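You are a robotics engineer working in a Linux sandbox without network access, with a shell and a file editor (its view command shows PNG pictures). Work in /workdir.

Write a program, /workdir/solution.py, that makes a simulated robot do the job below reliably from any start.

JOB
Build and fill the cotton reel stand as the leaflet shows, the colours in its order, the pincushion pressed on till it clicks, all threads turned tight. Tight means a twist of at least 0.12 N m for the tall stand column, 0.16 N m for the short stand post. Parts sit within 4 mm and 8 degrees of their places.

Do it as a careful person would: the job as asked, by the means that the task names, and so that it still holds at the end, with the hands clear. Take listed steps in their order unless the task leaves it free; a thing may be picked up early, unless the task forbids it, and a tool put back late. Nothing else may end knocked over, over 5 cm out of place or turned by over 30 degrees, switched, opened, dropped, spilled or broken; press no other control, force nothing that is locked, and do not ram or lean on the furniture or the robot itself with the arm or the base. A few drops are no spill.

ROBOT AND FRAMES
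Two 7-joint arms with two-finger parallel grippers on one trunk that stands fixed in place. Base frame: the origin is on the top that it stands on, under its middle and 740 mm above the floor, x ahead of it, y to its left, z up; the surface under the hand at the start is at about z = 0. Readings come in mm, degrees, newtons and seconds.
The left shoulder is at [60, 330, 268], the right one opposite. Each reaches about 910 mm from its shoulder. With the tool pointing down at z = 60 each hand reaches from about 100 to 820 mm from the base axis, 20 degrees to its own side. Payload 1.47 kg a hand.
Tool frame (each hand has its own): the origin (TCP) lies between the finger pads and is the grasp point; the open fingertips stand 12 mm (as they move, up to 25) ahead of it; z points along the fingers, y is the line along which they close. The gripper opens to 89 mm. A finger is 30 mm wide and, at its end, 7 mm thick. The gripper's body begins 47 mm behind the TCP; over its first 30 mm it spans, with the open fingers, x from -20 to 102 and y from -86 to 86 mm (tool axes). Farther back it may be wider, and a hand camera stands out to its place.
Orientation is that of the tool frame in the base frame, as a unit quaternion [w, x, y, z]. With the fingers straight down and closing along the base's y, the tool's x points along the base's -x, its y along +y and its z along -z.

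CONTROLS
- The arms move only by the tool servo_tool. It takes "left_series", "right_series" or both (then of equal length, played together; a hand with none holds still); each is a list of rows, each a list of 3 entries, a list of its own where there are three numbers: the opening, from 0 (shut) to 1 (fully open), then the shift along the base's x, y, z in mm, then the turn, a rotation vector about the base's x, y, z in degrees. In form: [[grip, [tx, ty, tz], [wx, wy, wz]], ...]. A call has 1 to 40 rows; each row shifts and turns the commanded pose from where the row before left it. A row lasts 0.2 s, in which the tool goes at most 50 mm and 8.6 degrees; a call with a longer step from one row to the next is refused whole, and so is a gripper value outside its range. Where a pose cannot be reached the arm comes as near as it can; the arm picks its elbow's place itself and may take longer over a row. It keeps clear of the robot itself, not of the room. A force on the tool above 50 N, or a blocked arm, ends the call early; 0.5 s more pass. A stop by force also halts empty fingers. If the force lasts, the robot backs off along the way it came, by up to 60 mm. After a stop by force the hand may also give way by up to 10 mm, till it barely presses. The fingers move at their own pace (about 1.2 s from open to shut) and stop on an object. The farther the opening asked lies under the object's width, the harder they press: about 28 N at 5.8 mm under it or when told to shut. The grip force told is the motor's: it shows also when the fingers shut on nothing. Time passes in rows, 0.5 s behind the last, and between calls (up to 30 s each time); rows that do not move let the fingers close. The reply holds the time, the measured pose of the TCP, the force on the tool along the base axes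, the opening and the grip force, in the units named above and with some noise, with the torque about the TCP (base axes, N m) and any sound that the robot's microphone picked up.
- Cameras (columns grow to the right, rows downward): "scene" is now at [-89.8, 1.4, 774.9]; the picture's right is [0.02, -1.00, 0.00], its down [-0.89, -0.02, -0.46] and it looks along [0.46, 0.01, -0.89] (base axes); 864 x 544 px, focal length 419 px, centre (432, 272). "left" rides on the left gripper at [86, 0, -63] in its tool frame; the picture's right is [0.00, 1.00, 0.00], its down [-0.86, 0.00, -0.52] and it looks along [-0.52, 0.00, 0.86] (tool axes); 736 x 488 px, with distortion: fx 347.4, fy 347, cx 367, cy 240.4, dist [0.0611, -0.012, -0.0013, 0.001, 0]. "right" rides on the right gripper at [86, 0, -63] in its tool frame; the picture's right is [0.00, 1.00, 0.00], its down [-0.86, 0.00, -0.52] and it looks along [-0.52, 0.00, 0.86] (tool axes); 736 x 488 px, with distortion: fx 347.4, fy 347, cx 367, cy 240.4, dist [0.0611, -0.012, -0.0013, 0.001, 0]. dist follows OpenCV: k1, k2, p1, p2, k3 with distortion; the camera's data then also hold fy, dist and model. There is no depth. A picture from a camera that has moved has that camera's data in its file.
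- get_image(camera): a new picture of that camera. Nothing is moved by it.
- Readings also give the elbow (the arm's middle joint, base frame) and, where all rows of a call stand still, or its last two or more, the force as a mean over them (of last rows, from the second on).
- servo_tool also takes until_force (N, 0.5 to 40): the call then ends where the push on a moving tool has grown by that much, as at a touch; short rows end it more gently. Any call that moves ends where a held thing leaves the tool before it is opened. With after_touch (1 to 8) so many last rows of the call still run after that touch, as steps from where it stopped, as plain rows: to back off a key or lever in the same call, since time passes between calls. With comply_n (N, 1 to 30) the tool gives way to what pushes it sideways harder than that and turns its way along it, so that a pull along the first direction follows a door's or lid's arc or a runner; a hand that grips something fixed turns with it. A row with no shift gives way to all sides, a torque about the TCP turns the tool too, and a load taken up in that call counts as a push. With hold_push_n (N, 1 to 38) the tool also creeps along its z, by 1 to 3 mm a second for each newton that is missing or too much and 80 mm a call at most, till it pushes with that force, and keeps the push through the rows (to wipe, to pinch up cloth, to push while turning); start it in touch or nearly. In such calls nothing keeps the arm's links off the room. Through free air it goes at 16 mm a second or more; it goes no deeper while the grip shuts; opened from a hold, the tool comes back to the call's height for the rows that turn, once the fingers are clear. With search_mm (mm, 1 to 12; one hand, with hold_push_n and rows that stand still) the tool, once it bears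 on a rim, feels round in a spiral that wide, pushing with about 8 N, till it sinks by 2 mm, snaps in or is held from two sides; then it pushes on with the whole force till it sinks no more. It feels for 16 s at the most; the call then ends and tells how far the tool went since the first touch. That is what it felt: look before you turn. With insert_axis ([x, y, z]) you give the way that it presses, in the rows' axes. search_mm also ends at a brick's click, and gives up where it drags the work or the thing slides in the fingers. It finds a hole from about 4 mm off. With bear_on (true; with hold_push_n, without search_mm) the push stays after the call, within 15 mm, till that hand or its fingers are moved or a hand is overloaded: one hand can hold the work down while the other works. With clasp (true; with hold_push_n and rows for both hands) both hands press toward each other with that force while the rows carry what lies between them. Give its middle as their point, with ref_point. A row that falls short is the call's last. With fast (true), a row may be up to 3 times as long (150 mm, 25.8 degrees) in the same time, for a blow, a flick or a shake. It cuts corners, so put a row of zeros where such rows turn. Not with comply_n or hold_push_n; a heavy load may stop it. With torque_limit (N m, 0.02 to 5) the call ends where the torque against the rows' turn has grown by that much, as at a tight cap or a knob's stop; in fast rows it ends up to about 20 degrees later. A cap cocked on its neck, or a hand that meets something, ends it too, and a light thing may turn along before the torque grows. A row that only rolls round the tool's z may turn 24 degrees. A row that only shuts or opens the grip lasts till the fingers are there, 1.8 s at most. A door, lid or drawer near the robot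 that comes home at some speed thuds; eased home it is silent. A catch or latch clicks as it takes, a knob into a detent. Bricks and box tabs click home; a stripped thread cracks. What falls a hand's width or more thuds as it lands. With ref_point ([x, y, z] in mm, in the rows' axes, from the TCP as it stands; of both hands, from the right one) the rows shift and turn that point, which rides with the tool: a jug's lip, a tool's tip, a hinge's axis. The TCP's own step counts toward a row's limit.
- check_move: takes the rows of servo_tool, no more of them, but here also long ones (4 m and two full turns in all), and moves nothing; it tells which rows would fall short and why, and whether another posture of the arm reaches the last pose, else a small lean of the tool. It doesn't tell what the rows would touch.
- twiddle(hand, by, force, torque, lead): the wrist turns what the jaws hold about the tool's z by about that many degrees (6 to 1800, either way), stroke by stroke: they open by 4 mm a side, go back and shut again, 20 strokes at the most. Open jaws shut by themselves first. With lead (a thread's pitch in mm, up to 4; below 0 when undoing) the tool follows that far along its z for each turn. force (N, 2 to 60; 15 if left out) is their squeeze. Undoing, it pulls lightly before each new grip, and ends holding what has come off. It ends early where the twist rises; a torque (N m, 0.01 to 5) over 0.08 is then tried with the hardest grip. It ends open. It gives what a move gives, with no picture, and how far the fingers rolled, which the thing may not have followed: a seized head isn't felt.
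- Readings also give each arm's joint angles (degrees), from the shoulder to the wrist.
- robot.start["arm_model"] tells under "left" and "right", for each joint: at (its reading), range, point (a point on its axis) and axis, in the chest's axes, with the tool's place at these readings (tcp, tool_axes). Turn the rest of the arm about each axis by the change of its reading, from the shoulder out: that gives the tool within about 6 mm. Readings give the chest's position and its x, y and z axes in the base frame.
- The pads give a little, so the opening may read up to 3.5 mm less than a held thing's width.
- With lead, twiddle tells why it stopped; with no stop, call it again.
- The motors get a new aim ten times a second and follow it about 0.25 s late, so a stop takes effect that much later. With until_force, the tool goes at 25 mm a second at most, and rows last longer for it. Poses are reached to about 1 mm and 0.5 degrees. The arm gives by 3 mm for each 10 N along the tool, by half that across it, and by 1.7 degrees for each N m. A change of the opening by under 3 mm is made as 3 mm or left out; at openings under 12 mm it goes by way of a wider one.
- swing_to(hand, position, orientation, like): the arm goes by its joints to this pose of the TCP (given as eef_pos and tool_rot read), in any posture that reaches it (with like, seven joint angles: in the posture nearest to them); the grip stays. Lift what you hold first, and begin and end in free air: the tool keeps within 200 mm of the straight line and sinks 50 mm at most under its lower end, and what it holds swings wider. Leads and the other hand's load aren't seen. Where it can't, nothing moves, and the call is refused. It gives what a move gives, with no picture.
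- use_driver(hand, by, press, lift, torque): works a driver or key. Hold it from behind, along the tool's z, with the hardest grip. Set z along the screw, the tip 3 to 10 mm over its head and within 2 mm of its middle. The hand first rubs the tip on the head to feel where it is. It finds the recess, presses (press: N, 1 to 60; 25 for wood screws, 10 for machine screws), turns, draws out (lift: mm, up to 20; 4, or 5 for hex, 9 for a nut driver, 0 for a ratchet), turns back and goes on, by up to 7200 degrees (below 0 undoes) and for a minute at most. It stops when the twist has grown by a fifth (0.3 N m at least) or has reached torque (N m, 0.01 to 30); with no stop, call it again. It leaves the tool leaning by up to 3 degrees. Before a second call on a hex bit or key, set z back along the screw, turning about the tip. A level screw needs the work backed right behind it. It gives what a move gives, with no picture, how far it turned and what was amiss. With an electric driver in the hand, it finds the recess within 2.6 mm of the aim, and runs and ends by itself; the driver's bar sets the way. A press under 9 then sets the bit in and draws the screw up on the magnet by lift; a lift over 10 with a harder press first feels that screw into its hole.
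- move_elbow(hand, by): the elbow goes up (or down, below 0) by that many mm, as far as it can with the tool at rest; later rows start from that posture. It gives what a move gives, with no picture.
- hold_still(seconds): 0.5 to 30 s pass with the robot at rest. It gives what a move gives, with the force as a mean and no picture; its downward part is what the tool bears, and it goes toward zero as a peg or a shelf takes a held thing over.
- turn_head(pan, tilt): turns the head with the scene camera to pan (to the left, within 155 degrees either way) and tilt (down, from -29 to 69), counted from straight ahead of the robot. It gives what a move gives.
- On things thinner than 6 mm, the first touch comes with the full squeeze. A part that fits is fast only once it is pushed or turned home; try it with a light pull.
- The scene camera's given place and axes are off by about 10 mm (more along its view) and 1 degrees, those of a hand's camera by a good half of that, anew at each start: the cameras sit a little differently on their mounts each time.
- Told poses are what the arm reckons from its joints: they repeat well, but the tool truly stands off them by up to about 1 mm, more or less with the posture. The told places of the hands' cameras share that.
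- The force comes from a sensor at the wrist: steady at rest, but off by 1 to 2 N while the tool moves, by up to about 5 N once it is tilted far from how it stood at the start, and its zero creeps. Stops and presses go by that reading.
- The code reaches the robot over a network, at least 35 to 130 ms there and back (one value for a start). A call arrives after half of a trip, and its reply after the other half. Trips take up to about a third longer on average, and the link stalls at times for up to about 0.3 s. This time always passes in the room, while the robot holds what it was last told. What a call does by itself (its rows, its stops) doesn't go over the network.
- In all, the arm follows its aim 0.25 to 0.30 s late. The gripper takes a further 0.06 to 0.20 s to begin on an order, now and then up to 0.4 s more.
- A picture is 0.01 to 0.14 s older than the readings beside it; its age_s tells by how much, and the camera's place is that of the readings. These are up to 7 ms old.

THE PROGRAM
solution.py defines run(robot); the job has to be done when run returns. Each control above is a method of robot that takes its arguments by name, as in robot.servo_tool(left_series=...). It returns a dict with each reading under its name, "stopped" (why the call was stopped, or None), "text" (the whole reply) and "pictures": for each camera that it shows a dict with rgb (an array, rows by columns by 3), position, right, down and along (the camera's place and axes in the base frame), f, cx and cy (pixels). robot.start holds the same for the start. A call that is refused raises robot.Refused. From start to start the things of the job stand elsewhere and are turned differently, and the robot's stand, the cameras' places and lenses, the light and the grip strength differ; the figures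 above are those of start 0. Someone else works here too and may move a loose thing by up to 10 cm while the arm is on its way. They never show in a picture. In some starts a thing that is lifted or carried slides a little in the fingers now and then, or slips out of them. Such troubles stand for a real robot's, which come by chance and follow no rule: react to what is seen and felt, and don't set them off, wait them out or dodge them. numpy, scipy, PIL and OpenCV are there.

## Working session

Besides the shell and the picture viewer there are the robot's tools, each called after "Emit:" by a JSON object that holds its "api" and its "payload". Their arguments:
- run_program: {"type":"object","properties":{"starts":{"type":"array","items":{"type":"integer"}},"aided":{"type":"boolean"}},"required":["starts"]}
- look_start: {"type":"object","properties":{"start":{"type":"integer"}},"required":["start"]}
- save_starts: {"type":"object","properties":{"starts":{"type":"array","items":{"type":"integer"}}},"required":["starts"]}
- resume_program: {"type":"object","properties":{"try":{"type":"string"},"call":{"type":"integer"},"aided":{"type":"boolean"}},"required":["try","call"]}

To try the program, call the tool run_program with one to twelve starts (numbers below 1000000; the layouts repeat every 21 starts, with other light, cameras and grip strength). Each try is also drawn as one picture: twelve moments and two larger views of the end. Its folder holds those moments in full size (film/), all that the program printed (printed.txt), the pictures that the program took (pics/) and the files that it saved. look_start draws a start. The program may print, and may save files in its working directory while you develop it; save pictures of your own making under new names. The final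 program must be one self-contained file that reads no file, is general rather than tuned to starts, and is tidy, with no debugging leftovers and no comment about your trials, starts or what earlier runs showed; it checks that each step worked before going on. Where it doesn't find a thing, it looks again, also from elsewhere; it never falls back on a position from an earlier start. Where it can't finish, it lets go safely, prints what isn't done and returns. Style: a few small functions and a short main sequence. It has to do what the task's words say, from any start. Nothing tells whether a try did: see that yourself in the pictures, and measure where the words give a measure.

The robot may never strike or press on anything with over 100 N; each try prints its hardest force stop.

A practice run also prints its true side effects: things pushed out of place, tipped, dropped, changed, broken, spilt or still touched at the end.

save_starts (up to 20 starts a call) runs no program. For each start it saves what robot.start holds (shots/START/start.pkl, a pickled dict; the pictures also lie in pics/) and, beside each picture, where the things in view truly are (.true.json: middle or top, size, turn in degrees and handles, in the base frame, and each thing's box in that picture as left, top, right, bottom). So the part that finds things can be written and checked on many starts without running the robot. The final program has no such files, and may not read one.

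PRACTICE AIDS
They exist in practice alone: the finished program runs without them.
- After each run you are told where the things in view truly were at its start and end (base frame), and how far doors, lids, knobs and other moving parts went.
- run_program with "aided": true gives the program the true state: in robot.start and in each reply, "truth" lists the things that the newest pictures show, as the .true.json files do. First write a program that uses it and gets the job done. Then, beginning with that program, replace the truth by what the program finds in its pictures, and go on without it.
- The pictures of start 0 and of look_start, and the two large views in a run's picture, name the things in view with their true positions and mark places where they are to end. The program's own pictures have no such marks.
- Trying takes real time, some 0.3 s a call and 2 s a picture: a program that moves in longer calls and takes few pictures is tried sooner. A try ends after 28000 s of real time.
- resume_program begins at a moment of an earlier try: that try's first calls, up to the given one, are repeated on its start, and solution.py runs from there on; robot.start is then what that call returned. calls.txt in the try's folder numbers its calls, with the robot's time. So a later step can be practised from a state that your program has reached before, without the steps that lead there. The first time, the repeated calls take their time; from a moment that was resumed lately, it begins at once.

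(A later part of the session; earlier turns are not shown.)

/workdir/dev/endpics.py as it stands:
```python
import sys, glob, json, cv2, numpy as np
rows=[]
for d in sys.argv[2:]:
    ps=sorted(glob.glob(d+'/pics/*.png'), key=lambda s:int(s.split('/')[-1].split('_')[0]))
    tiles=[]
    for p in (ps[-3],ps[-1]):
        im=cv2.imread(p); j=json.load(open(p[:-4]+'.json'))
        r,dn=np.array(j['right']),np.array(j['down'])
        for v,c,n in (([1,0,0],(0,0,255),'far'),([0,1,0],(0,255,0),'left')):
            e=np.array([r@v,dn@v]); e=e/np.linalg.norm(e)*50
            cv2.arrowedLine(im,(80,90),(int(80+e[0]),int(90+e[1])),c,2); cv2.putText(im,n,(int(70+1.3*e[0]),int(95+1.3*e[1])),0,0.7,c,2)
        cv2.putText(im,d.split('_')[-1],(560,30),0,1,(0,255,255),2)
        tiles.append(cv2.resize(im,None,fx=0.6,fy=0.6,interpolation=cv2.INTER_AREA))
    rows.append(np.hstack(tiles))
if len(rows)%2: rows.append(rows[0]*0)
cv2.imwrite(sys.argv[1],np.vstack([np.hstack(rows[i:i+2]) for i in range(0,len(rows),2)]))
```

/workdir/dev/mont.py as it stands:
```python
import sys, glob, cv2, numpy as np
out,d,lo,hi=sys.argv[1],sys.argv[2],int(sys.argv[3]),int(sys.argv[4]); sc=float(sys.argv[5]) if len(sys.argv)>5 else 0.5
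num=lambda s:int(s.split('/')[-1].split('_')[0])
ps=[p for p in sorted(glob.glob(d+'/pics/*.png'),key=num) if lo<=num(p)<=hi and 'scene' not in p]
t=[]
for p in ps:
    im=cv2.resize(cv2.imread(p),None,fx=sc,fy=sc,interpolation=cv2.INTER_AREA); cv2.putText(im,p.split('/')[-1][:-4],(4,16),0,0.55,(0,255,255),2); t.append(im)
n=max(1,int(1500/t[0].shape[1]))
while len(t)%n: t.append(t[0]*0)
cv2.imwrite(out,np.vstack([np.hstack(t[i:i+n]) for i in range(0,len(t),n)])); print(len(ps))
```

Emit:
{"api": "run_program", "payload": {"starts": [117,118,119,120,121,122]}}

```text
start 117: the program ran to its end; ended at 1129 s after 606 calls; force stops 0; side effects: none; picture: runs/067_start117/film.png
truly, at the start (base frame, mm): iron stand foot middle [253.0, -92.0, 16.0], turned 174.0 degrees; brass reel pin middle [406.0, 244.0, 37.0], turned 98.0 degrees; brass reel pin middle [410.0, 210.0, 37.0], turned 98.0 degrees; brass reel pin middle [415.0, 176.0, 37.0], turned 98.0 degrees; brass reel pin middle [419.0, 143.0, 37.0], turned 98.0 degrees; large cotton reel middle [493.0, 252.0, 21.0], turned 31.0 degrees; large cotton reel middle [252.0, 154.0, 21.0], turned 94.0 degrees; upper tier plate middle [436.0, -48.0, 21.0], turned -4.0 degrees; small cotton reel middle [265.0, -372.0, 14.0], turned -19.0 degrees; small cotton reel middle [399.0, -207.0, 14.0], turned 97.0 degrees; small cotton reel middle [320.0, 147.0, 14.0], turned 173.0 degrees; small cotton reel middle [365.0, -293.0, 14.0], turned -19.0 degrees; tall stand column middle [438.0, -143.0, 61.0], turned -54.0 degrees; short stand post middle [299.0, -239.0, 31.0], turned 12.0 degrees; pincushion middle [264.0, -302.0, 18.0], turned 164.0 degrees; pin block middle [413.0, 193.0, 11.0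], turned -82.0 degrees
truly, at the end (base frame, mm): iron stand foot middle [252.0, -92.0, 16.0], turned 174.0 degrees; brass reel pin middle [302.0, -51.0, 38.0], turned 55.0 degrees; brass reel pin middle [202.0, -132.0, 38.0], turned 68.0 degrees; brass reel pin middle [292.0, -142.0, 38.0], turned 98.0 degrees; large cotton reel middle [292.0, -141.0, 41.0], turned 126.0 degrees; large cotton reel middle [301.0, -51.0, 41.0], turned 69.0 degrees; large cotton reel middle [203.0, -132.0, 41.0], turned 114.0 degrees; upper tier plate middle [252.0, -92.0, 126.0], turned 86.0 degrees; small cotton reel middle [231.0, -66.0, 127.0], turned 124.0 degrees; small cotton reel middle [227.0, -114.0, 127.0], turned 31.0 degrees; small cotton reel middle [274.0, -117.0, 127.0], turned 167.0 degrees; small cotton reel middle [277.0, -70.0, 127.0], turned 35.0 degrees; tall stand column middle [252.0, -92.0, 81.0], turned -30.0 degrees; short stand post middle [252.0, -92.0, 162.0], turned 17.0 degrees; pincushion middle [252.0, -92.0, 202.0], turned -156.0 degrees
the stand is built

start 118: the program ran to its end; ended at 1123 s after 624 calls; force stops 0; side effects: none; picture: runs/067_start118/film.png
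truly, at the start (base frame, mm): iron stand foot middle [280.0, -31.0, 16.0], turned -94.0 degrees; brass reel pin middle [346.0, 276.0, 37.0], turned 93.0 degrees; brass reel pin middle [348.0, 242.0, 37.0], turned 93.0 degrees; brass reel pin middle [350.0, 208.0, 37.0], turned 93.0 degrees; brass reel pin middle [352.0, 174.0, 37.0], turned 93.0 degrees; large cotton reel middle [271.0, 317.0, 21.0], turned 53.0 degrees; large cotton reel middle [128.0, 188.0, 21.0], turned -94.0 degrees; large cotton reel middle [109.0, -31.0, 21.0], turned -64.0 degrees; large cotton reel middle [228.0, 154.0, 21.0], turned -71.0 degrees; upper tier plate middle [447.0, -5.0, 21.0], turned 66.0 degrees; small cotton reel middle [413.0, -369.0, 14.0], turned -72.0 degrees; small cotton reel middle [378.0, -251.0, 14.0], turned 165.0 degrees; tall stand column middle [203.0, -181.0, 61.0], turned 73.0 degrees; short stand post middle [289.0, -299.0, 31.0], turned -36.0 degrees; pincushion middle [287.0, -225.0, 18.0], turned -103.0 degrees; pin block middle [349.0, 225.0, 11.0], turned -87.0 degrees
truly, at the end (base frame, mm): iron stand foot middle [279.0, -31.0, 16.0], turned -94.0 degrees; brass reel pin middle [327.0, 11.0, 38.0], turned 55.0 degrees; brass reel pin middle [231.0, -73.0, 38.0], turned 74.0 degrees; brass reel pin middle [321.0, -80.0, 38.0], turned 41.0 degrees; large cotton reel middle [322.0, -79.0, 41.0], turned -11.0 degrees; large cotton reel middle [326.0, 10.0, 41.0], turned -37.0 degrees; large cotton reel middle [237.0, 17.0, 41.0], turned -156.0 degrees; large cotton reel middle [232.0, -74.0, 41.0], turned -74.0 degrees; upper tier plate middle [279.0, -31.0, 126.0], turned 88.0 degrees; small cotton reel middle [301.0, -55.0, 127.0], turned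 -65.0 degrees; small cotton reel middle [303.0, -8.0, 127.0], turned 12.0 degrees; small cotton reel middle [256.0, -8.0, 127.0], turned 60.0 degrees; small cotton reel middle [255.0, -53.0, 127.0], turned -3.0 degrees; tall stand column middle [279.0, -31.0, 81.0], turned 85.0 degrees; short stand post middle [279.0, -31.0, 162.0], turned 1.0 degrees; pincushion middle [279.0, -31.0, 202.0], turned -77.0 degrees
the large yellow reel does not go in
the stand is built

start 119: the program ran to its end; ended at 1059 s after 592 calls; force stops 0; side effects: none; picture: runs/067_start119/film.png
truly, at the start (base frame, mm): iron stand foot middle [270.0, -30.0, 16.0], turned -93.0 degrees; brass reel pin middle [366.0, 258.0, 37.0], turned 76.0 degrees; brass reel pin middle [357.0, 226.0, 37.0], turned 76.0 degrees; brass reel pin middle [349.0, 193.0, 37.0], turned 76.0 degrees; brass reel pin middle [341.0, 160.0, 37.0], turned 76.0 degrees; large cotton reel middle [488.0, 141.0, 21.0], turned 103.0 degrees; large cotton reel middle [265.0, 129.0, 21.0], turned -110.0 degrees; large cotton reel middle [89.0, 223.0, 21.0], turned -75.0 degrees; large cotton reel middle [167.0, 233.0, 21.0], turned 80.0 degrees; upper tier plate middle [445.0, -21.0, 21.0], turned 168.0 degrees; small cotton reel middle [421.0, 93.0, 14.0], turned 170.0 degrees; small cotton reel middle [237.0, -176.0, 14.0], turned -36.0 degrees; small cotton reel middle [126.0, -20.0, 14.0], turned 30.0 degrees; small cotton reel middle [106.0, -216.0, 14.0], turned 57.0 degrees; tall stand column middle [133.0, 64.0, 61.0], turned 111.0 degrees; short stand post middle [450.0, -295.0, 31.0], turned 81.0 degrees
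truly, at the end (base frame, mm): iron stand foot middle [270.0, -29.0, 16.0], turned -94.0 degrees; brass reel pin middle [312.0, -77.0, 38.0], turned 41.0 degrees; brass reel pin middle [222.0, -72.0, 38.0], turned 56.0 degrees; brass reel pin middle [319.0, 13.0, 38.0], turned 71.0 degrees; large cotton reel middle [312.0, -78.0, 41.0], turned 176.0 degrees; large cotton reel middle [319.0, 12.0, 41.0], turned -174.0 degrees; large cotton reel middle [228.0, 17.0, 41.0], turned 57.0 degrees; large cotton reel middle [221.0, -71.0, 41.0], turned 31.0 degrees; upper tier plate middle [269.0, -29.0, 126.0], turned 179.0 degrees; small cotton reel middle [247.0, -5.0, 127.0], turned -89.0 degrees; small cotton reel middle [293.0, -6.0, 127.0], turned -24.0 degrees; small cotton reel middle [293.0, -54.0, 127.0], turned 71.0 degrees; small cotton reel middle [245.0, -53.0, 127.0], turned -156.0 degrees; tall stand column middle [270.0, -29.0, 81.0], turned 123.0 degrees; short stand post middle [270.0, -29.0, 162.0], turned 53.0 degrees; pincushion middle [270.0, -29.0, 202.0], turned -165.0 degrees
the stand is built

start 120: the program ran to its end; ended at 1110 s after 607 calls; force stops 0; side effects: none; picture: runs/067_start120/film.png
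truly, at the start (base frame, mm): iron stand foot middle [287.0, 39.0, 16.0], turned 176.0 degrees; brass reel pin middle [482.0, 274.0, 37.0], turned 96.0 degrees; brass reel pin middle [486.0, 240.0, 37.0], turned 96.0 degrees; brass reel pin middle [489.0, 206.0, 37.0], turned 96.0 degrees; brass reel pin middle [493.0, 172.0, 37.0], turned 96.0 degrees; large cotton reel middle [7.0, 228.0, 21.0], turned -101.0 degrees; large cotton reel middle [285.0, 220.0, 21.0], turned 104.0 degrees; large cotton reel middle [444.0, 398.0, 21.0], turned -57.0 degrees; large cotton reel middle [196.0, 299.0, 21.0], turned 118.0 degrees; upper tier plate middle [465.0, 11.0, 21.0], turned 96.0 degrees; small cotton reel middle [99.0, -37.0, 14.0], turned -155.0 degrees; small cotton reel middle [229.0, 233.0, 14.0], turned -43.0 degrees; tall stand column middle [481.0, -98.0, 61.0], turned -73.0 degrees; short stand post middle [337.0, -205.0, 31.0], turned -34.0 degrees; pincushion middle [133.0, -102.0, 18.0], turned -113.0 degrees; pin block middle [487.0, 223.0, 11.0], turned -84.0 degrees
truly, at the end (base frame, mm): iron stand foot middle [287.0, 39.0, 16.0], turned 175.0 degrees; brass reel pin middle [336.0, 80.0, 38.0], turned 175.0 degrees; brass reel pin middle [239.0, -3.0, 38.0], turned 176.0 degrees; brass reel pin middle [329.0, -10.0, 38.0], turned 86.0 degrees; large cotton reel middle [330.0, -11.0, 41.0], turned -46.0 degrees; large cotton reel middle [337.0, 79.0, 41.0], turned 26.0 degrees; large cotton reel middle [246.0, 86.0, 41.0], turned -153.0 degrees; large cotton reel middle [239.0, -3.0, 41.0], turned 70.0 degrees; upper tier plate middle [287.0, 38.0, 126.0], turned 87.0 degrees; small cotton reel middle [310.0, 14.0, 127.0], turned -145.0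 degrees; small cotton reel middle [263.0, 15.0, 127.0], turned -74.0 degrees; small cotton reel middle [312.0, 60.0, 127.0], turned 27.0 degrees; tall stand column middle [287.0, 39.0, 81.0], turned -78.0 degrees; short stand post middle [287.0, 39.0, 162.0], turned -46.0 degrees; pincushion middle [287.0, 39.0, 202.0], turned -133.0 degrees
the large red reel was not where it had been
the stand is built

start 121: the program ran to its end; ended at 1188 s after 653 calls; force stops 0; side effects: none; picture: runs/067_start121/film.png
truly, at the start (base frame, mm): iron stand foot middle [228.0, 130.0, 16.0], turned -90.0 degrees; brass reel pin middle [296.0, 363.0, 37.0], turned 83.0 degrees; brass reel pin middle [292.0, 329.0, 37.0], turned 83.0 degrees; brass reel pin middle [289.0, 295.0, 37.0], turned 83.0 degrees; brass reel pin middle [285.0, 261.0, 37.0], turned 83.0 degrees; large cotton reel middle [213.0, 286.0, 21.0], turned -87.0 degrees; large cotton reel middle [283.0, 481.0, 21.0], turned 17.0 degrees; large cotton reel middle [106.0, 425.0, 21.0], turned 168.0 degrees; upper tier plate middle [395.0, 167.0, 21.0], turned 180.0 degrees; small cotton reel middle [410.0, -187.0, 14.0], turned -75.0 degrees; small cotton reel middle [64.0, 49.0, 14.0], turned 178.0 degrees; small cotton reel middle [284.0, -21.0, 14.0], turned 27.0 degrees; tall stand column middle [352.0, -19.0, 61.0], turned 103.0 degrees; pincushion middle [343.0, -99.0, 18.0], turned -25.0 degrees; reel stand leaflet middle [594.0, 152.0, 133.0], turned -88.0 degrees; pin block middle [291.0, 312.0, 11.0], turned -97.0 degrees
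truly, at the end (base frame, mm): iron stand foot middle [227.0, 131.0, 16.0], turned -90.0 degrees; brass reel pin middle [273.0, 86.0, 38.0], turned 1.0 degrees; brass reel pin middle [183.0, 85.0, 38.0], turned -89.0 degrees; brass reel pin middle [272.0, 176.0, 38.0], turned -177.0 degrees; large cotton reel middle [273.0, 85.0, 41.0], turned -154.0 degrees; large cotton reel middle [273.0, 177.0, 41.0], turned -73.0 degrees; large cotton reel middle [182.0, 176.0, 41.0], turned -162.0 degrees; large cotton reel middle [183.0, 84.0, 41.0], turned 48.0 degrees; upper tier plate middle [228.0, 131.0, 126.0], turned -178.0 degrees; small cotton reel middle [252.0, 108.0, 127.0], turned -23.0 degrees; small cotton reel middle [250.0, 156.0, 127.0], turned 163.0 degrees; small cotton reel middle [203.0, 153.0, 127.0], turned 67.0 degrees; small cotton reel middle [205.0, 106.0, 127.0], turned 166.0 degrees; tall stand column middle [227.0, 131.0, 81.0], turned 103.0 degrees; short stand post middle [227.0, 131.0, 162.0], turned -133.0 degrees; pincushion middle [227.0, 131.0, 202.0], turned -5.0 degrees
the small pink reel 2 was not where it had been
the stand is built

start 122: the program ran to its end; ended at 1051 s after 592 calls; force stops 0; side effects: none; picture: runs/067_start122/film.png
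truly, at the start (base frame, mm): iron stand foot middle [221.0, -32.0, 16.0], turned 167.0 degrees; brass reel pin middle [377.0, 219.0, 37.0], turned 77.0 degrees; brass reel pin middle [369.0, 186.0, 37.0], turned 77.0 degrees; brass reel pin middle [361.0, 152.0, 37.0], turned 77.0 degrees; brass reel pin middle [353.0, 119.0, 37.0], turned 77.0 degrees; large cotton reel middle [288.0, 186.0, 21.0], turned -91.0 degrees; large cotton reel middle [480.0, 121.0, 21.0], turned 17.0 degrees; large cotton reel middle [277.0, 335.0, 21.0], turned -176.0 degrees; upper tier plate middle [413.0, -34.0, 21.0], turned -58.0 degrees; small cotton reel middle [241.0, 120.0, 14.0], turned -44.0 degrees; small cotton reel middle [407.0, -145.0, 14.0], turned -104.0 degrees; small cotton reel middle [397.0, -294.0, 14.0], turned 34.0 degrees; small cotton reel middle [433.0, 62.0, 14.0], turned -86.0 degrees; tall stand column middle [315.0, -196.0, 61.0], turned -68.0 degrees; pincushion middle [168.0, -286.0, 18.0], turned 60.0 degrees; reel stand leaflet middle [633.0, -113.0, 133.0], turned -89.0 degrees
truly, at the end (base frame, mm): iron stand foot middle [221.0, -32.0, 16.0], turned 167.0 degrees; brass reel pin middle [254.0, -86.0, 38.0], turned 2.0 degrees; brass reel pin middle [166.0, -65.0, 38.0], turned 61.0 degrees; brass reel pin middle [187.0, 22.0, 38.0], turned 77.0 degrees; large cotton reel middle [255.0, -86.0, 41.0], turned -59.0 degrees; large cotton reel middle [274.0, 1.0, 41.0], turned 49.0 degrees; large cotton reel middle [187.0, 21.0, 41.0], turned -24.0 degrees; large cotton reel middle [166.0, -66.0, 41.0], turned 31.0 degrees; upper tier plate middle [221.0, -32.0, 126.0], turned -14.0 degrees; small cotton reel middle [204.0, -3.0, 127.0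], turned 1.0 degrees; small cotton reel middle [193.0, -50.0, 127.0], turned -177.0 degrees; small cotton reel middle [250.0, -16.0, 127.0], turned -115.0 degrees; tall stand column middle [221.0, -32.0, 81.0], turned -37.0 degrees; short stand post middle [221.0, -32.0, 162.0], turned -134.0 degrees
the stand is built
```

```bash
cd /workdir && python3 dev/endpics.py tmp/end67.png runs/067_start1*; grep -n "servo_tool" runs/067_start118/calls.txt | awk '{t=$2; if (t-p>12 && p) print; p=t}' | head; ls runs/067_start118/pics/*.png | sed 's/.*\///' | sort -n | sed -n 46,64p | tr '\n' ' '
```

```text
25:25 42.1 s servo_tool
52:52 77.7 s servo_tool
80:80 143.1 s servo_tool
105:105 288.8 s servo_tool
125:125 324.2 s servo_tool
188:188 404.6 s servo_tool
209:209 446.1 s servo_tool
224:224 467.9 s servo_tool
258:258 513.9 s servo_tool
279:279 553.0 s servo_tool
255_left.png 259_left.png 269_left.png 274_left.png 280_left.png 291_right.png 294_right.png 305_right.png 310_right.png 314_right.png 320_right.png 325_right.png 330_right.png 336_right.png 340_right.png 350_right.png 355_right.png 360_right.png 372_left.png 
```

View /workdir/tmp/end67.png

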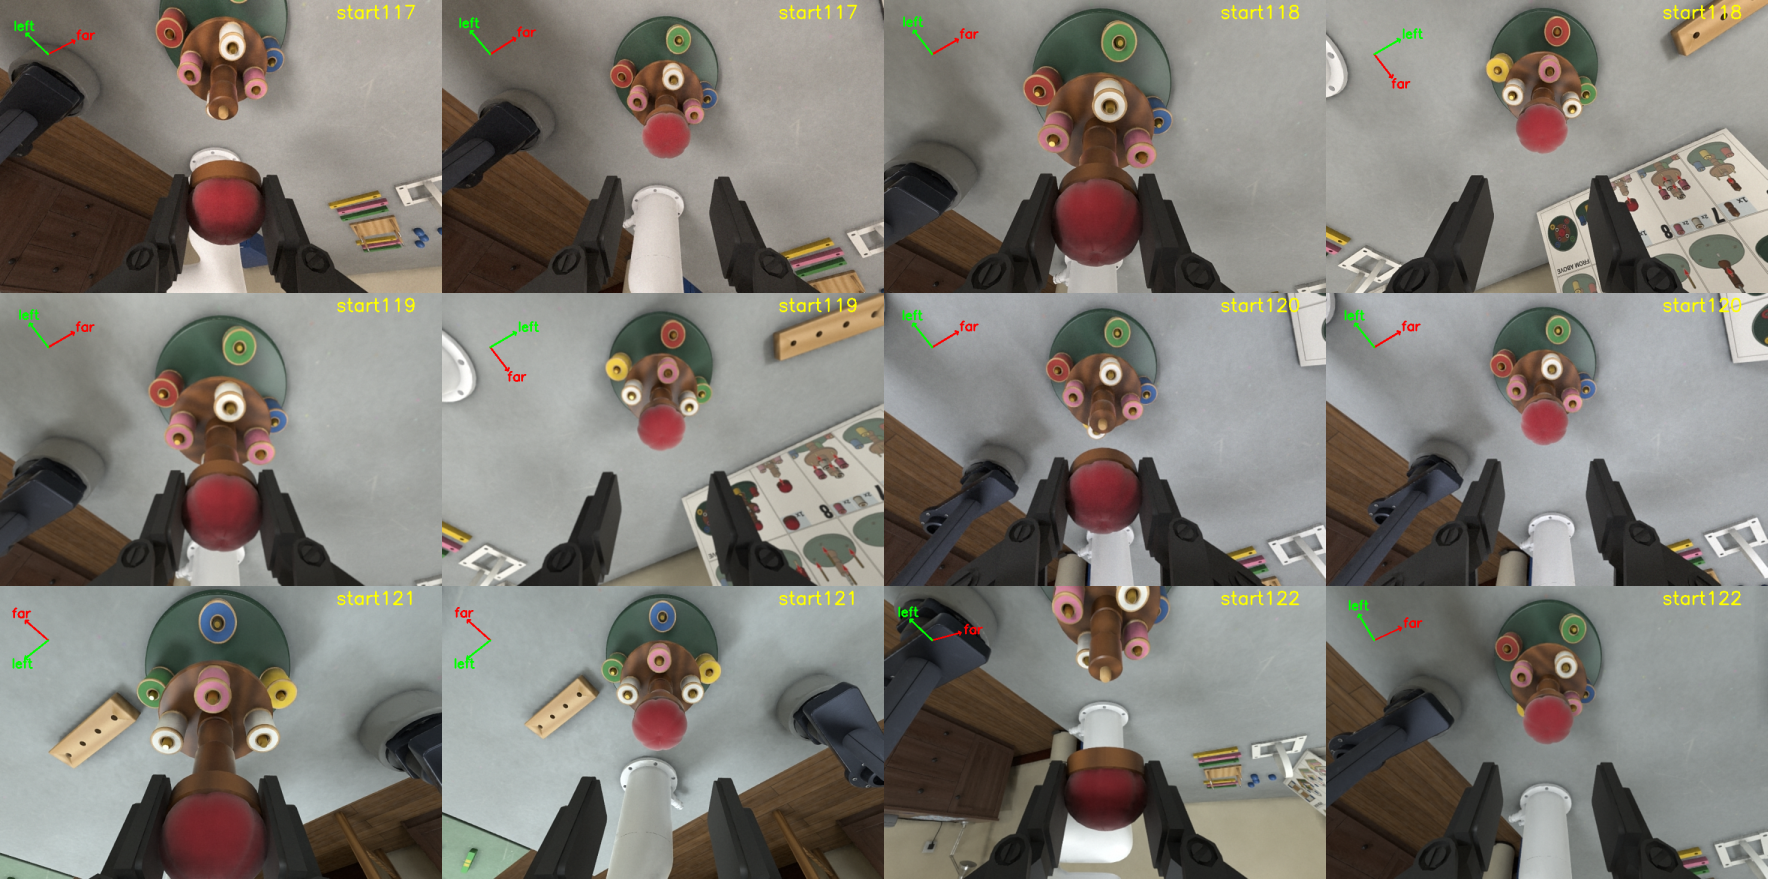

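```bash
cd /workdir && python3 dev/mont.py tmp/m3.png runs/067_start118 305 330 0.66
```

```text
6
```

View /workdir/tmp/m3.png

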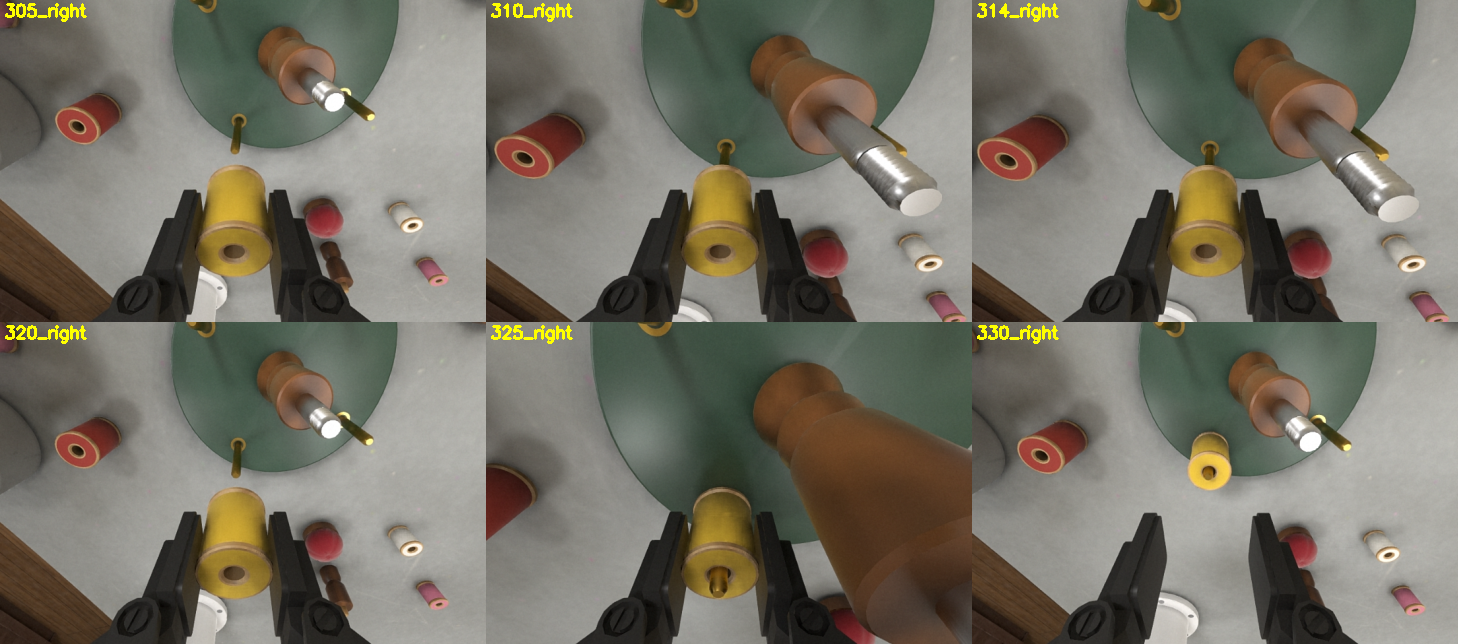

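Emit:
{"api": "run_program", "payload": {"starts": [123,124,125,126,127,128]}}

```text
start 123: the program ran to its end; ended at 3157 s after 1370 calls; force stops 0; side effects: none; picture: runs/068_start123/film.png
truly, at the start (base frame, mm): iron stand foot middle [210.0, 93.0, 16.0], turned -114.0 degrees; brass reel pin middle [360.0, 266.0, 37.0], turned 90.0 degrees; brass reel pin middle [360.0, 232.0, 37.0], turned 90.0 degrees; brass reel pin middle [360.0, 198.0, 37.0], turned 90.0 degrees; brass reel pin middle [361.0, 164.0, 37.0], turned 90.0 degrees; large cotton reel middle [278.0, -115.0, 21.0], turned -96.0 degrees; large cotton reel middle [473.0, 94.0, 21.0], turned -59.0 degrees; large cotton reel middle [419.0, 100.0, 21.0], turned 177.0 degrees; large cotton reel middle [201.0, 285.0, 21.0], turned -67.0 degrees; upper tier plate middle [464.0, -217.0, 21.0], turned 109.0 degrees; small cotton reel middle [184.0, -157.0, 14.0], turned 20.0 degrees; small cotton reel middle [455.0, -106.0, 14.0], turned 155.0 degrees; small cotton reel middle [207.0, -285.0, 14.0], turned -111.0 degrees; small cotton reel middle [369.0, -194.0, 14.0], turned -149.0 degrees; tall stand column middle [492.0, 28.0, 61.0], turned 96.0 degrees; short stand post middle [351.0, -58.0, 31.0], turned -67.0 degrees
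truly, at the end (base frame, mm): iron stand foot middle [210.0, 94.0, 16.0], turned -114.0 degrees; large cotton reel middle [270.0, 117.0, 41.0], turned -7.0 degrees; large cotton reel middle [188.0, 153.0, 41.0], turned 169.0 degrees; upper tier plate middle [210.0, 95.0, 126.0], turned -95.0 degrees; small cotton reel middle [234.0, 116.0, 127.0], turned 144.0 degrees; pincushion middle [313.0, -378.0, 18.0], turned 123.0 degrees
the small white reel 1 is not in its place
the small white reel 1 is not to be found
the small white reel 1 is not to be found
the small white reel 1 is not to be found
the small white reel 1 is not to be found
the small white reel 1 is not to be found
the small white reel 1 is not to be found
the small white reel 1 is not to be found
not done: small white reel 1, small white reel 2, small pink reel 1, small pink reel 2, pincushion

start 124: the program ran to its end; ended at 1055 s after 596 calls; force stops 0; side effects: none; picture: runs/068_start124/film.png
truly, at the start (base frame, mm): iron stand foot middle [180.0, -12.0, 16.0], turned 12.0 degrees; brass reel pin middle [448.0, 234.0, 37.0], turned 54.0 degrees; brass reel pin middle [429.0, 206.0, 37.0], turned 54.0 degrees; brass reel pin middle [409.0, 178.0, 37.0], turned 54.0 degrees; brass reel pin middle [389.0, 151.0, 37.0], turned 54.0 degrees; large cotton reel middle [146.0, 215.0, 21.0], turned 116.0 degrees; large cotton reel middle [294.0, 156.0, 21.0], turned -100.0 degrees; upper tier plate middle [378.0, -49.0, 21.0], turned 34.0 degrees; small cotton reel middle [179.0, -158.0, 14.0], turned 79.0 degrees; small cotton reel middle [330.0, -253.0, 14.0], turned -95.0 degrees; small cotton reel middle [469.0, 44.0, 14.0], turned -93.0 degrees; small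 cotton reel middle [489.0, -159.0, 14.0], turned -26.0 degrees; tall stand column middle [253.0, -176.0, 61.0], turned -33.0 degrees; pincushion middle [474.0, -290.0, 18.0], turned -97.0 degrees; pin block middle [419.0, 192.0, 11.0], turned -126.0 degrees; reel stand leaflet middle [641.0, -54.0, 133.0], turned -87.0 degrees
truly, at the end (base frame, mm): iron stand foot middle [180.0, -12.0, 16.0], turned 12.0 degrees; brass reel pin middle [233.0, -46.0, 38.0], turned 27.0 degrees; brass reel pin middle [145.0, -66.0, 38.0], turned -77.0 degrees; brass reel pin middle [215.0, 42.0, 38.0], turned 87.0 degrees; large cotton reel middle [233.0, -47.0, 41.0], turned 135.0 degrees; large cotton reel middle [214.0, 42.0, 41.0], turned 158.0 degrees; large cotton reel middle [125.0, 23.0, 41.0], turned 109.0 degrees; large cotton reel middle [145.0, -65.0, 41.0], turned -73.0 degrees; upper tier plate middle [180.0, -12.0, 126.0], turned 104.0 degrees; small cotton reel middle [152.0, 5.0, 127.0], turned -165.0 degrees; small cotton reel middle [164.0, -39.0, 127.0], turned 113.0 degrees; small cotton reel middle [209.0, -29.0, 127.0], turned -35.0 degrees; small cotton reel middle [197.0, 16.0, 127.0], turned -120.0 degrees; tall stand column middle [180.0, -12.0, 81.0], turned -6.0 degrees; short stand post middle [180.0, -12.0, 162.0], turned 68.0 degrees; pincushion middle [180.0, -12.0, 202.0], turned -161.0 degrees
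the stand is built

start 125: the program ran to its end; ended at 1098 s after 607 calls; force stops 0; side effects: none; picture: runs/068_start125/film.png
truly, at the start (base frame, mm): iron stand foot middle [278.0, -20.0, 16.0], turned -90.0 degrees; brass reel pin middle [454.0, 231.0, 37.0], turned 70.0 degrees; brass reel pin middle [443.0, 199.0, 37.0], turned 70.0 degrees; brass reel pin middle [431.0, 167.0, 37.0], turned 70.0 degrees; brass reel pin middle [420.0, 135.0, 37.0], turned 70.0 degrees; large cotton reel middle [311.0, 155.0, 21.0], turned 38.0 degrees; large cotton reel middle [171.0, 111.0, 21.0], turned 71.0 degrees; upper tier plate middle [437.0, 2.0, 21.0], turned -83.0 degrees; small cotton reel middle [396.0, -270.0, 14.0], turned -21.0 degrees; small cotton reel middle [99.0, -98.0, 14.0], turned -130.0 degrees; small cotton reel middle [472.0, -370.0, 14.0], turned 122.0 degrees; tall stand column middle [464.0, -153.0, 61.0], turned -67.0 degrees; short stand post middle [322.0, -143.0, 31.0], turned -115.0 degrees; pincushion middle [105.0, -241.0, 18.0], turned -35.0 degrees; pin block middle [437.0, 183.0, 11.0], turned -110.0 degrees; reel stand leaflet middle [625.0, -54.0, 133.0], turned -86.0 degrees
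truly, at the end (base frame, mm): iron stand foot middle [278.0, -20.0, 16.0], turned -90.0 degrees; brass reel pin middle [323.0, -66.0, 38.0], turned 59.0 degrees; brass reel pin middle [233.0, -65.0, 38.0], turned -90.0 degrees; brass reel pin middle [233.0, 25.0, 38.0], turned 89.0 degrees; large cotton reel middle [323.0, -67.0, 41.0], turned 54.0 degrees; large cotton reel middle [234.0, 24.0, 41.0], turned 117.0 degrees; large cotton reel middle [233.0, -65.0, 41.0], turned -1.0 degrees; upper tier plate middle [278.0, -20.0, 126.0], turned -88.0 degrees; small cotton reel middle [254.0, 3.0, 127.0], turned 83.0 degrees; small cotton reel middle [256.0, -44.0, 127.0], turned -161.0 degrees; small cotton reel middle [303.0, -43.0, 127.0], turned -105.0 degrees; tall stand column middle [278.0, -20.0, 81.0], turned -64.0 degrees; short stand post middle [278.0, -20.0, 162.0], turned -121.0 degrees; pincushion middle [278.0, -20.0, 202.0], turned -35.0 degrees
the stand is built

start 126: the program ran to its end; ended at 1127 s after 608 calls; force stops 0; side effects: none; picture: runs/068_start126/film.png
truly, at the start (base frame, mm): iron stand foot middle [271.0, -18.0, 16.0], turned -93.0 degrees; brass reel pin middle [352.0, 223.0, 37.0], turned 98.0 degrees; brass reel pin middle [357.0, 189.0, 37.0], turned 98.0 degrees; brass reel pin middle [362.0, 155.0, 37.0], turned 98.0 degrees; brass reel pin middle [367.0, 122.0, 37.0], turned 98.0 degrees; large cotton reel middle [145.0, 212.0, 21.0], turned 39.0 degrees; large cotton reel middle [103.0, -1.0, 21.0], turned -119.0 degrees; large cotton reel middle [372.0, 347.0, 21.0], turned -65.0 degrees; upper tier plate middle [442.0, 27.0, 21.0], turned -176.0 degrees; small cotton reel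 middle [349.0, -197.0, 14.0], turned 56.0 degrees; small cotton reel middle [151.0, -146.0, 14.0], turned -157.0 degrees; tall stand column middle [474.0, -240.0, 61.0], turned -83.0 degrees; short stand post middle [208.0, -171.0, 31.0], turned -61.0 degrees; pincushion middle [405.0, -311.0, 18.0], turned 98.0 degrees; reel stand leaflet middle [620.0, -92.0, 133.0], turned -86.0 degrees; pin block middle [359.0, 172.0, 11.0], turned -82.0 degrees
truly, at the end (base frame, mm): iron stand foot middle [270.0, -18.0, 16.0], turned -93.0 degrees; brass reel pin middle [318.0, 25.0, 38.0], turned 57.0 degrees; brass reel pin middle [223.0, -61.0, 38.0], turned 72.0 degrees; brass reel pin middle [313.0, -65.0, 38.0], turned 119.0 degrees; large cotton reel middle [313.0, -65.0, 41.0], turned 37.0 degrees; large cotton reel middle [317.0, 25.0, 41.0], turned -148.0 degrees; large cotton reel middle [228.0, 30.0, 41.0], turned -78.0 degrees; large cotton reel middle [223.0, -61.0, 41.0], turned -53.0 degrees; upper tier plate middle [270.0, -17.0, 126.0], turned 178.0 degrees; small cotton reel middle [292.0, -41.0, 127.0], turned 53.0 degrees; small cotton reel middle [246.0, -40.0, 127.0], turned -39.0 degrees; small cotton reel middle [247.0, 7.0, 127.0], turned -177.0 degrees; small cotton reel middle [294.0, 6.0, 127.0], turned 41.0 degrees; tall stand column middle [270.0, -18.0, 81.0], turned -86.0 degrees; short stand post middle [270.0, -18.0, 162.0], turned -59.0 degrees; pincushion middle [270.0, -18.0, 202.0], turned 155.0 degrees
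the stand is built

start 127: the program ran to its end; ended at 1025 s after 587 calls; force stops 0; side effects: none; picture: runs/068_start127/film.png
truly, at the start (base frame, mm): iron stand foot middle [272.0, -3.0, 16.0], turned -90.0 degrees; brass reel pin middle [383.0, 221.0, 37.0], turned 90.0 degrees; brass reel pin middle [383.0, 187.0, 37.0], turned 90.0 degrees; brass reel pin middle [383.0, 153.0, 37.0], turned 90.0 degrees; brass reel pin middle [383.0, 119.0, 37.0], turned 90.0 degrees; large cotton reel middle [445.0, 103.0, 21.0], turned -4.0 degrees; large cotton reel middle [478.0, 228.0, 21.0], turned -41.0 degrees; large cotton reel middle [446.0, -65.0, 21.0], turned 48.0 degrees; large cotton reel middle [217.0, 196.0, 21.0], turned 29.0 degrees; upper tier plate middle [304.0, -168.0, 21.0], turned 165.0 degrees; small cotton reel middle [102.0, -149.0, 14.0], turned 150.0 degrees; tall stand column middle [407.0, -257.0, 61.0], turned 121.0 degrees; short stand post middle [466.0, -180.0, 31.0], turned -116.0 degrees; pincushion middle [315.0, -372.0, 18.0], turned 169.0 degrees; pin block middle [383.0, 170.0, 11.0], turned -90.0 degrees; reel stand leaflet middle [637.0, -27.0, 133.0], turned -92.0 degrees
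truly, at the end (base frame, mm): iron stand foot middle [272.0, -4.0, 16.0], turned -90.0 degrees; brass reel pin middle [317.0, 41.0, 38.0], turned 60.0 degrees; brass reel pin middle [226.0, 42.0, 38.0], turned 90.0 degrees; brass reel pin middle [316.0, -49.0, 38.0], turned 105.0 degrees; large cotton reel middle [316.0, -48.0, 41.0], turned -49.0 degrees; large cotton reel middle [317.0, 42.0, 41.0], turned 4.0 degrees; large cotton reel middle [227.0, 42.0, 41.0], turned 92.0 degrees; large cotton reel middle [227.0, -48.0, 41.0], turned -16.0 degrees; upper tier plate middle [272.0, -3.0, 126.0], turned -179.0 degrees; small cotton reel middle [295.0, 21.0, 127.0], turned 34.0 degrees; tall stand column middle [272.0, -4.0, 81.0], turned 166.0 degrees
the stand is built

start 128: the program ran to its end; ended at 1037 s after 581 calls; force stops 0; side effects: none; picture: runs/068_start128/film.png
truly, at the start (base frame, mm): iron stand foot middle [232.0, 290.0, 16.0], turned 179.0 degrees; brass reel pin middle [273.0, 592.0, 37.0], turned 89.0 degrees; brass reel pin middle [272.0, 558.0, 37.0], turned 89.0 degrees; brass reel pin middle [272.0, 524.0, 37.0], turned 89.0 degrees; brass reel pin middle [271.0, 490.0, 37.0], turned 89.0 degrees; large cotton reel middle [308.0, 102.0, 21.0], turned 45.0 degrees; large cotton reel middle [88.0, 548.0, 21.0], turned 154.0 degrees; large cotton reel middle [175.0, 559.0, 21.0], turned -144.0 degrees; large cotton reel middle [498.0, 311.0, 21.0], turned 162.0 degrees; upper tier plate middle [186.0, 472.0, 21.0], turned 177.0 degrees; small cotton reel middle [455.0, 187.0, 14.0], turned -167.0 degrees; small cotton reel middle [342.0, 160.0, 14.0], turned 80.0 degrees; small cotton reel middle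 [393.0, 137.0, 14.0], turned 141.0 degrees; tall stand column middle [77.0, 103.0, 61.0], turned -82.0 degrees; short stand post middle [427.0, -73.0, 31.0], turned 39.0 degrees; pincushion middle [353.0, 5.0, 18.0], turned 111.0 degrees
truly, at the end (base frame, mm): iron stand foot middle [232.0, 291.0, 16.0], turned 179.0 degrees; brass reel pin middle [279.0, 335.0, 38.0], turned 100.0 degrees; brass reel pin middle [188.0, 337.0, 38.0], turned 58.0 degrees; brass reel pin middle [277.0, 244.0, 38.0], turned 29.0 degrees; large cotton reel middle [277.0, 244.0, 41.0], turned 88.0 degrees; large cotton reel middle [280.0, 335.0, 41.0], turned 64.0 degrees; large cotton reel middle [189.0, 337.0, 41.0], turned -145.0 degrees; large cotton reel middle [187.0, 247.0, 41.0], turned -19.0 degrees; upper tier plate middle [233.0, 291.0, 126.0], turned 91.0 degrees; small cotton reel middle [209.0, 314.0, 127.0], turned 63.0 degrees; small cotton reel middle [210.0, 267.0, 127.0], turned 117.0 degrees; small cotton reel middle [257.0, 268.0, 127.0], turned 76.0 degrees; small cotton reel middle [255.0, 314.0, 127.0], turned -161.0 degrees; tall stand column middle [232.0, 291.0, 81.0], turned -71.0 degrees; short stand post middle [232.0, 291.0, 162.0], turned 32.0 degrees; pincushion middle [232.0, 291.0, 202.0], turned 139.0 degrees
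the large blue reel was not where it had been
the stand is built
```

```bash
cd /workdir; ls runs/068_start123/pics/*.png | sed 's/.*\///' | sort -n | sed -n 66,100p | tr '\n' ' '; grep -n twiddle runs/068_start123/calls.txt; python3 dev/mont.py tmp/m4.png runs/068_start123 405 535 0.42
```

```text
363_right.png 366_right.png 376_right.png 381_right.png 387_right.png 393_right.png 396_right.png 406_right.png 412_right.png 417_right.png 428_left.png 431_left.png 442_left.png 447_left.png 463_left.png 473_right.png 476_right.png 487_right.png 492_right.png 495_right.png 500_right.png 504_right.png 507_right.png 511_right.png 519_left.png 522_left.png 525_left.png 531_right.png 534_right.png 537_right.png 546_left.png 549_left.png 552_left.png 555_left.png 558_left.png 98:98 229.6 s twiddle
99:99 266.4 s twiddle
412:412 771.9 s twiddle
413:413 818.2 s twiddle
22
```

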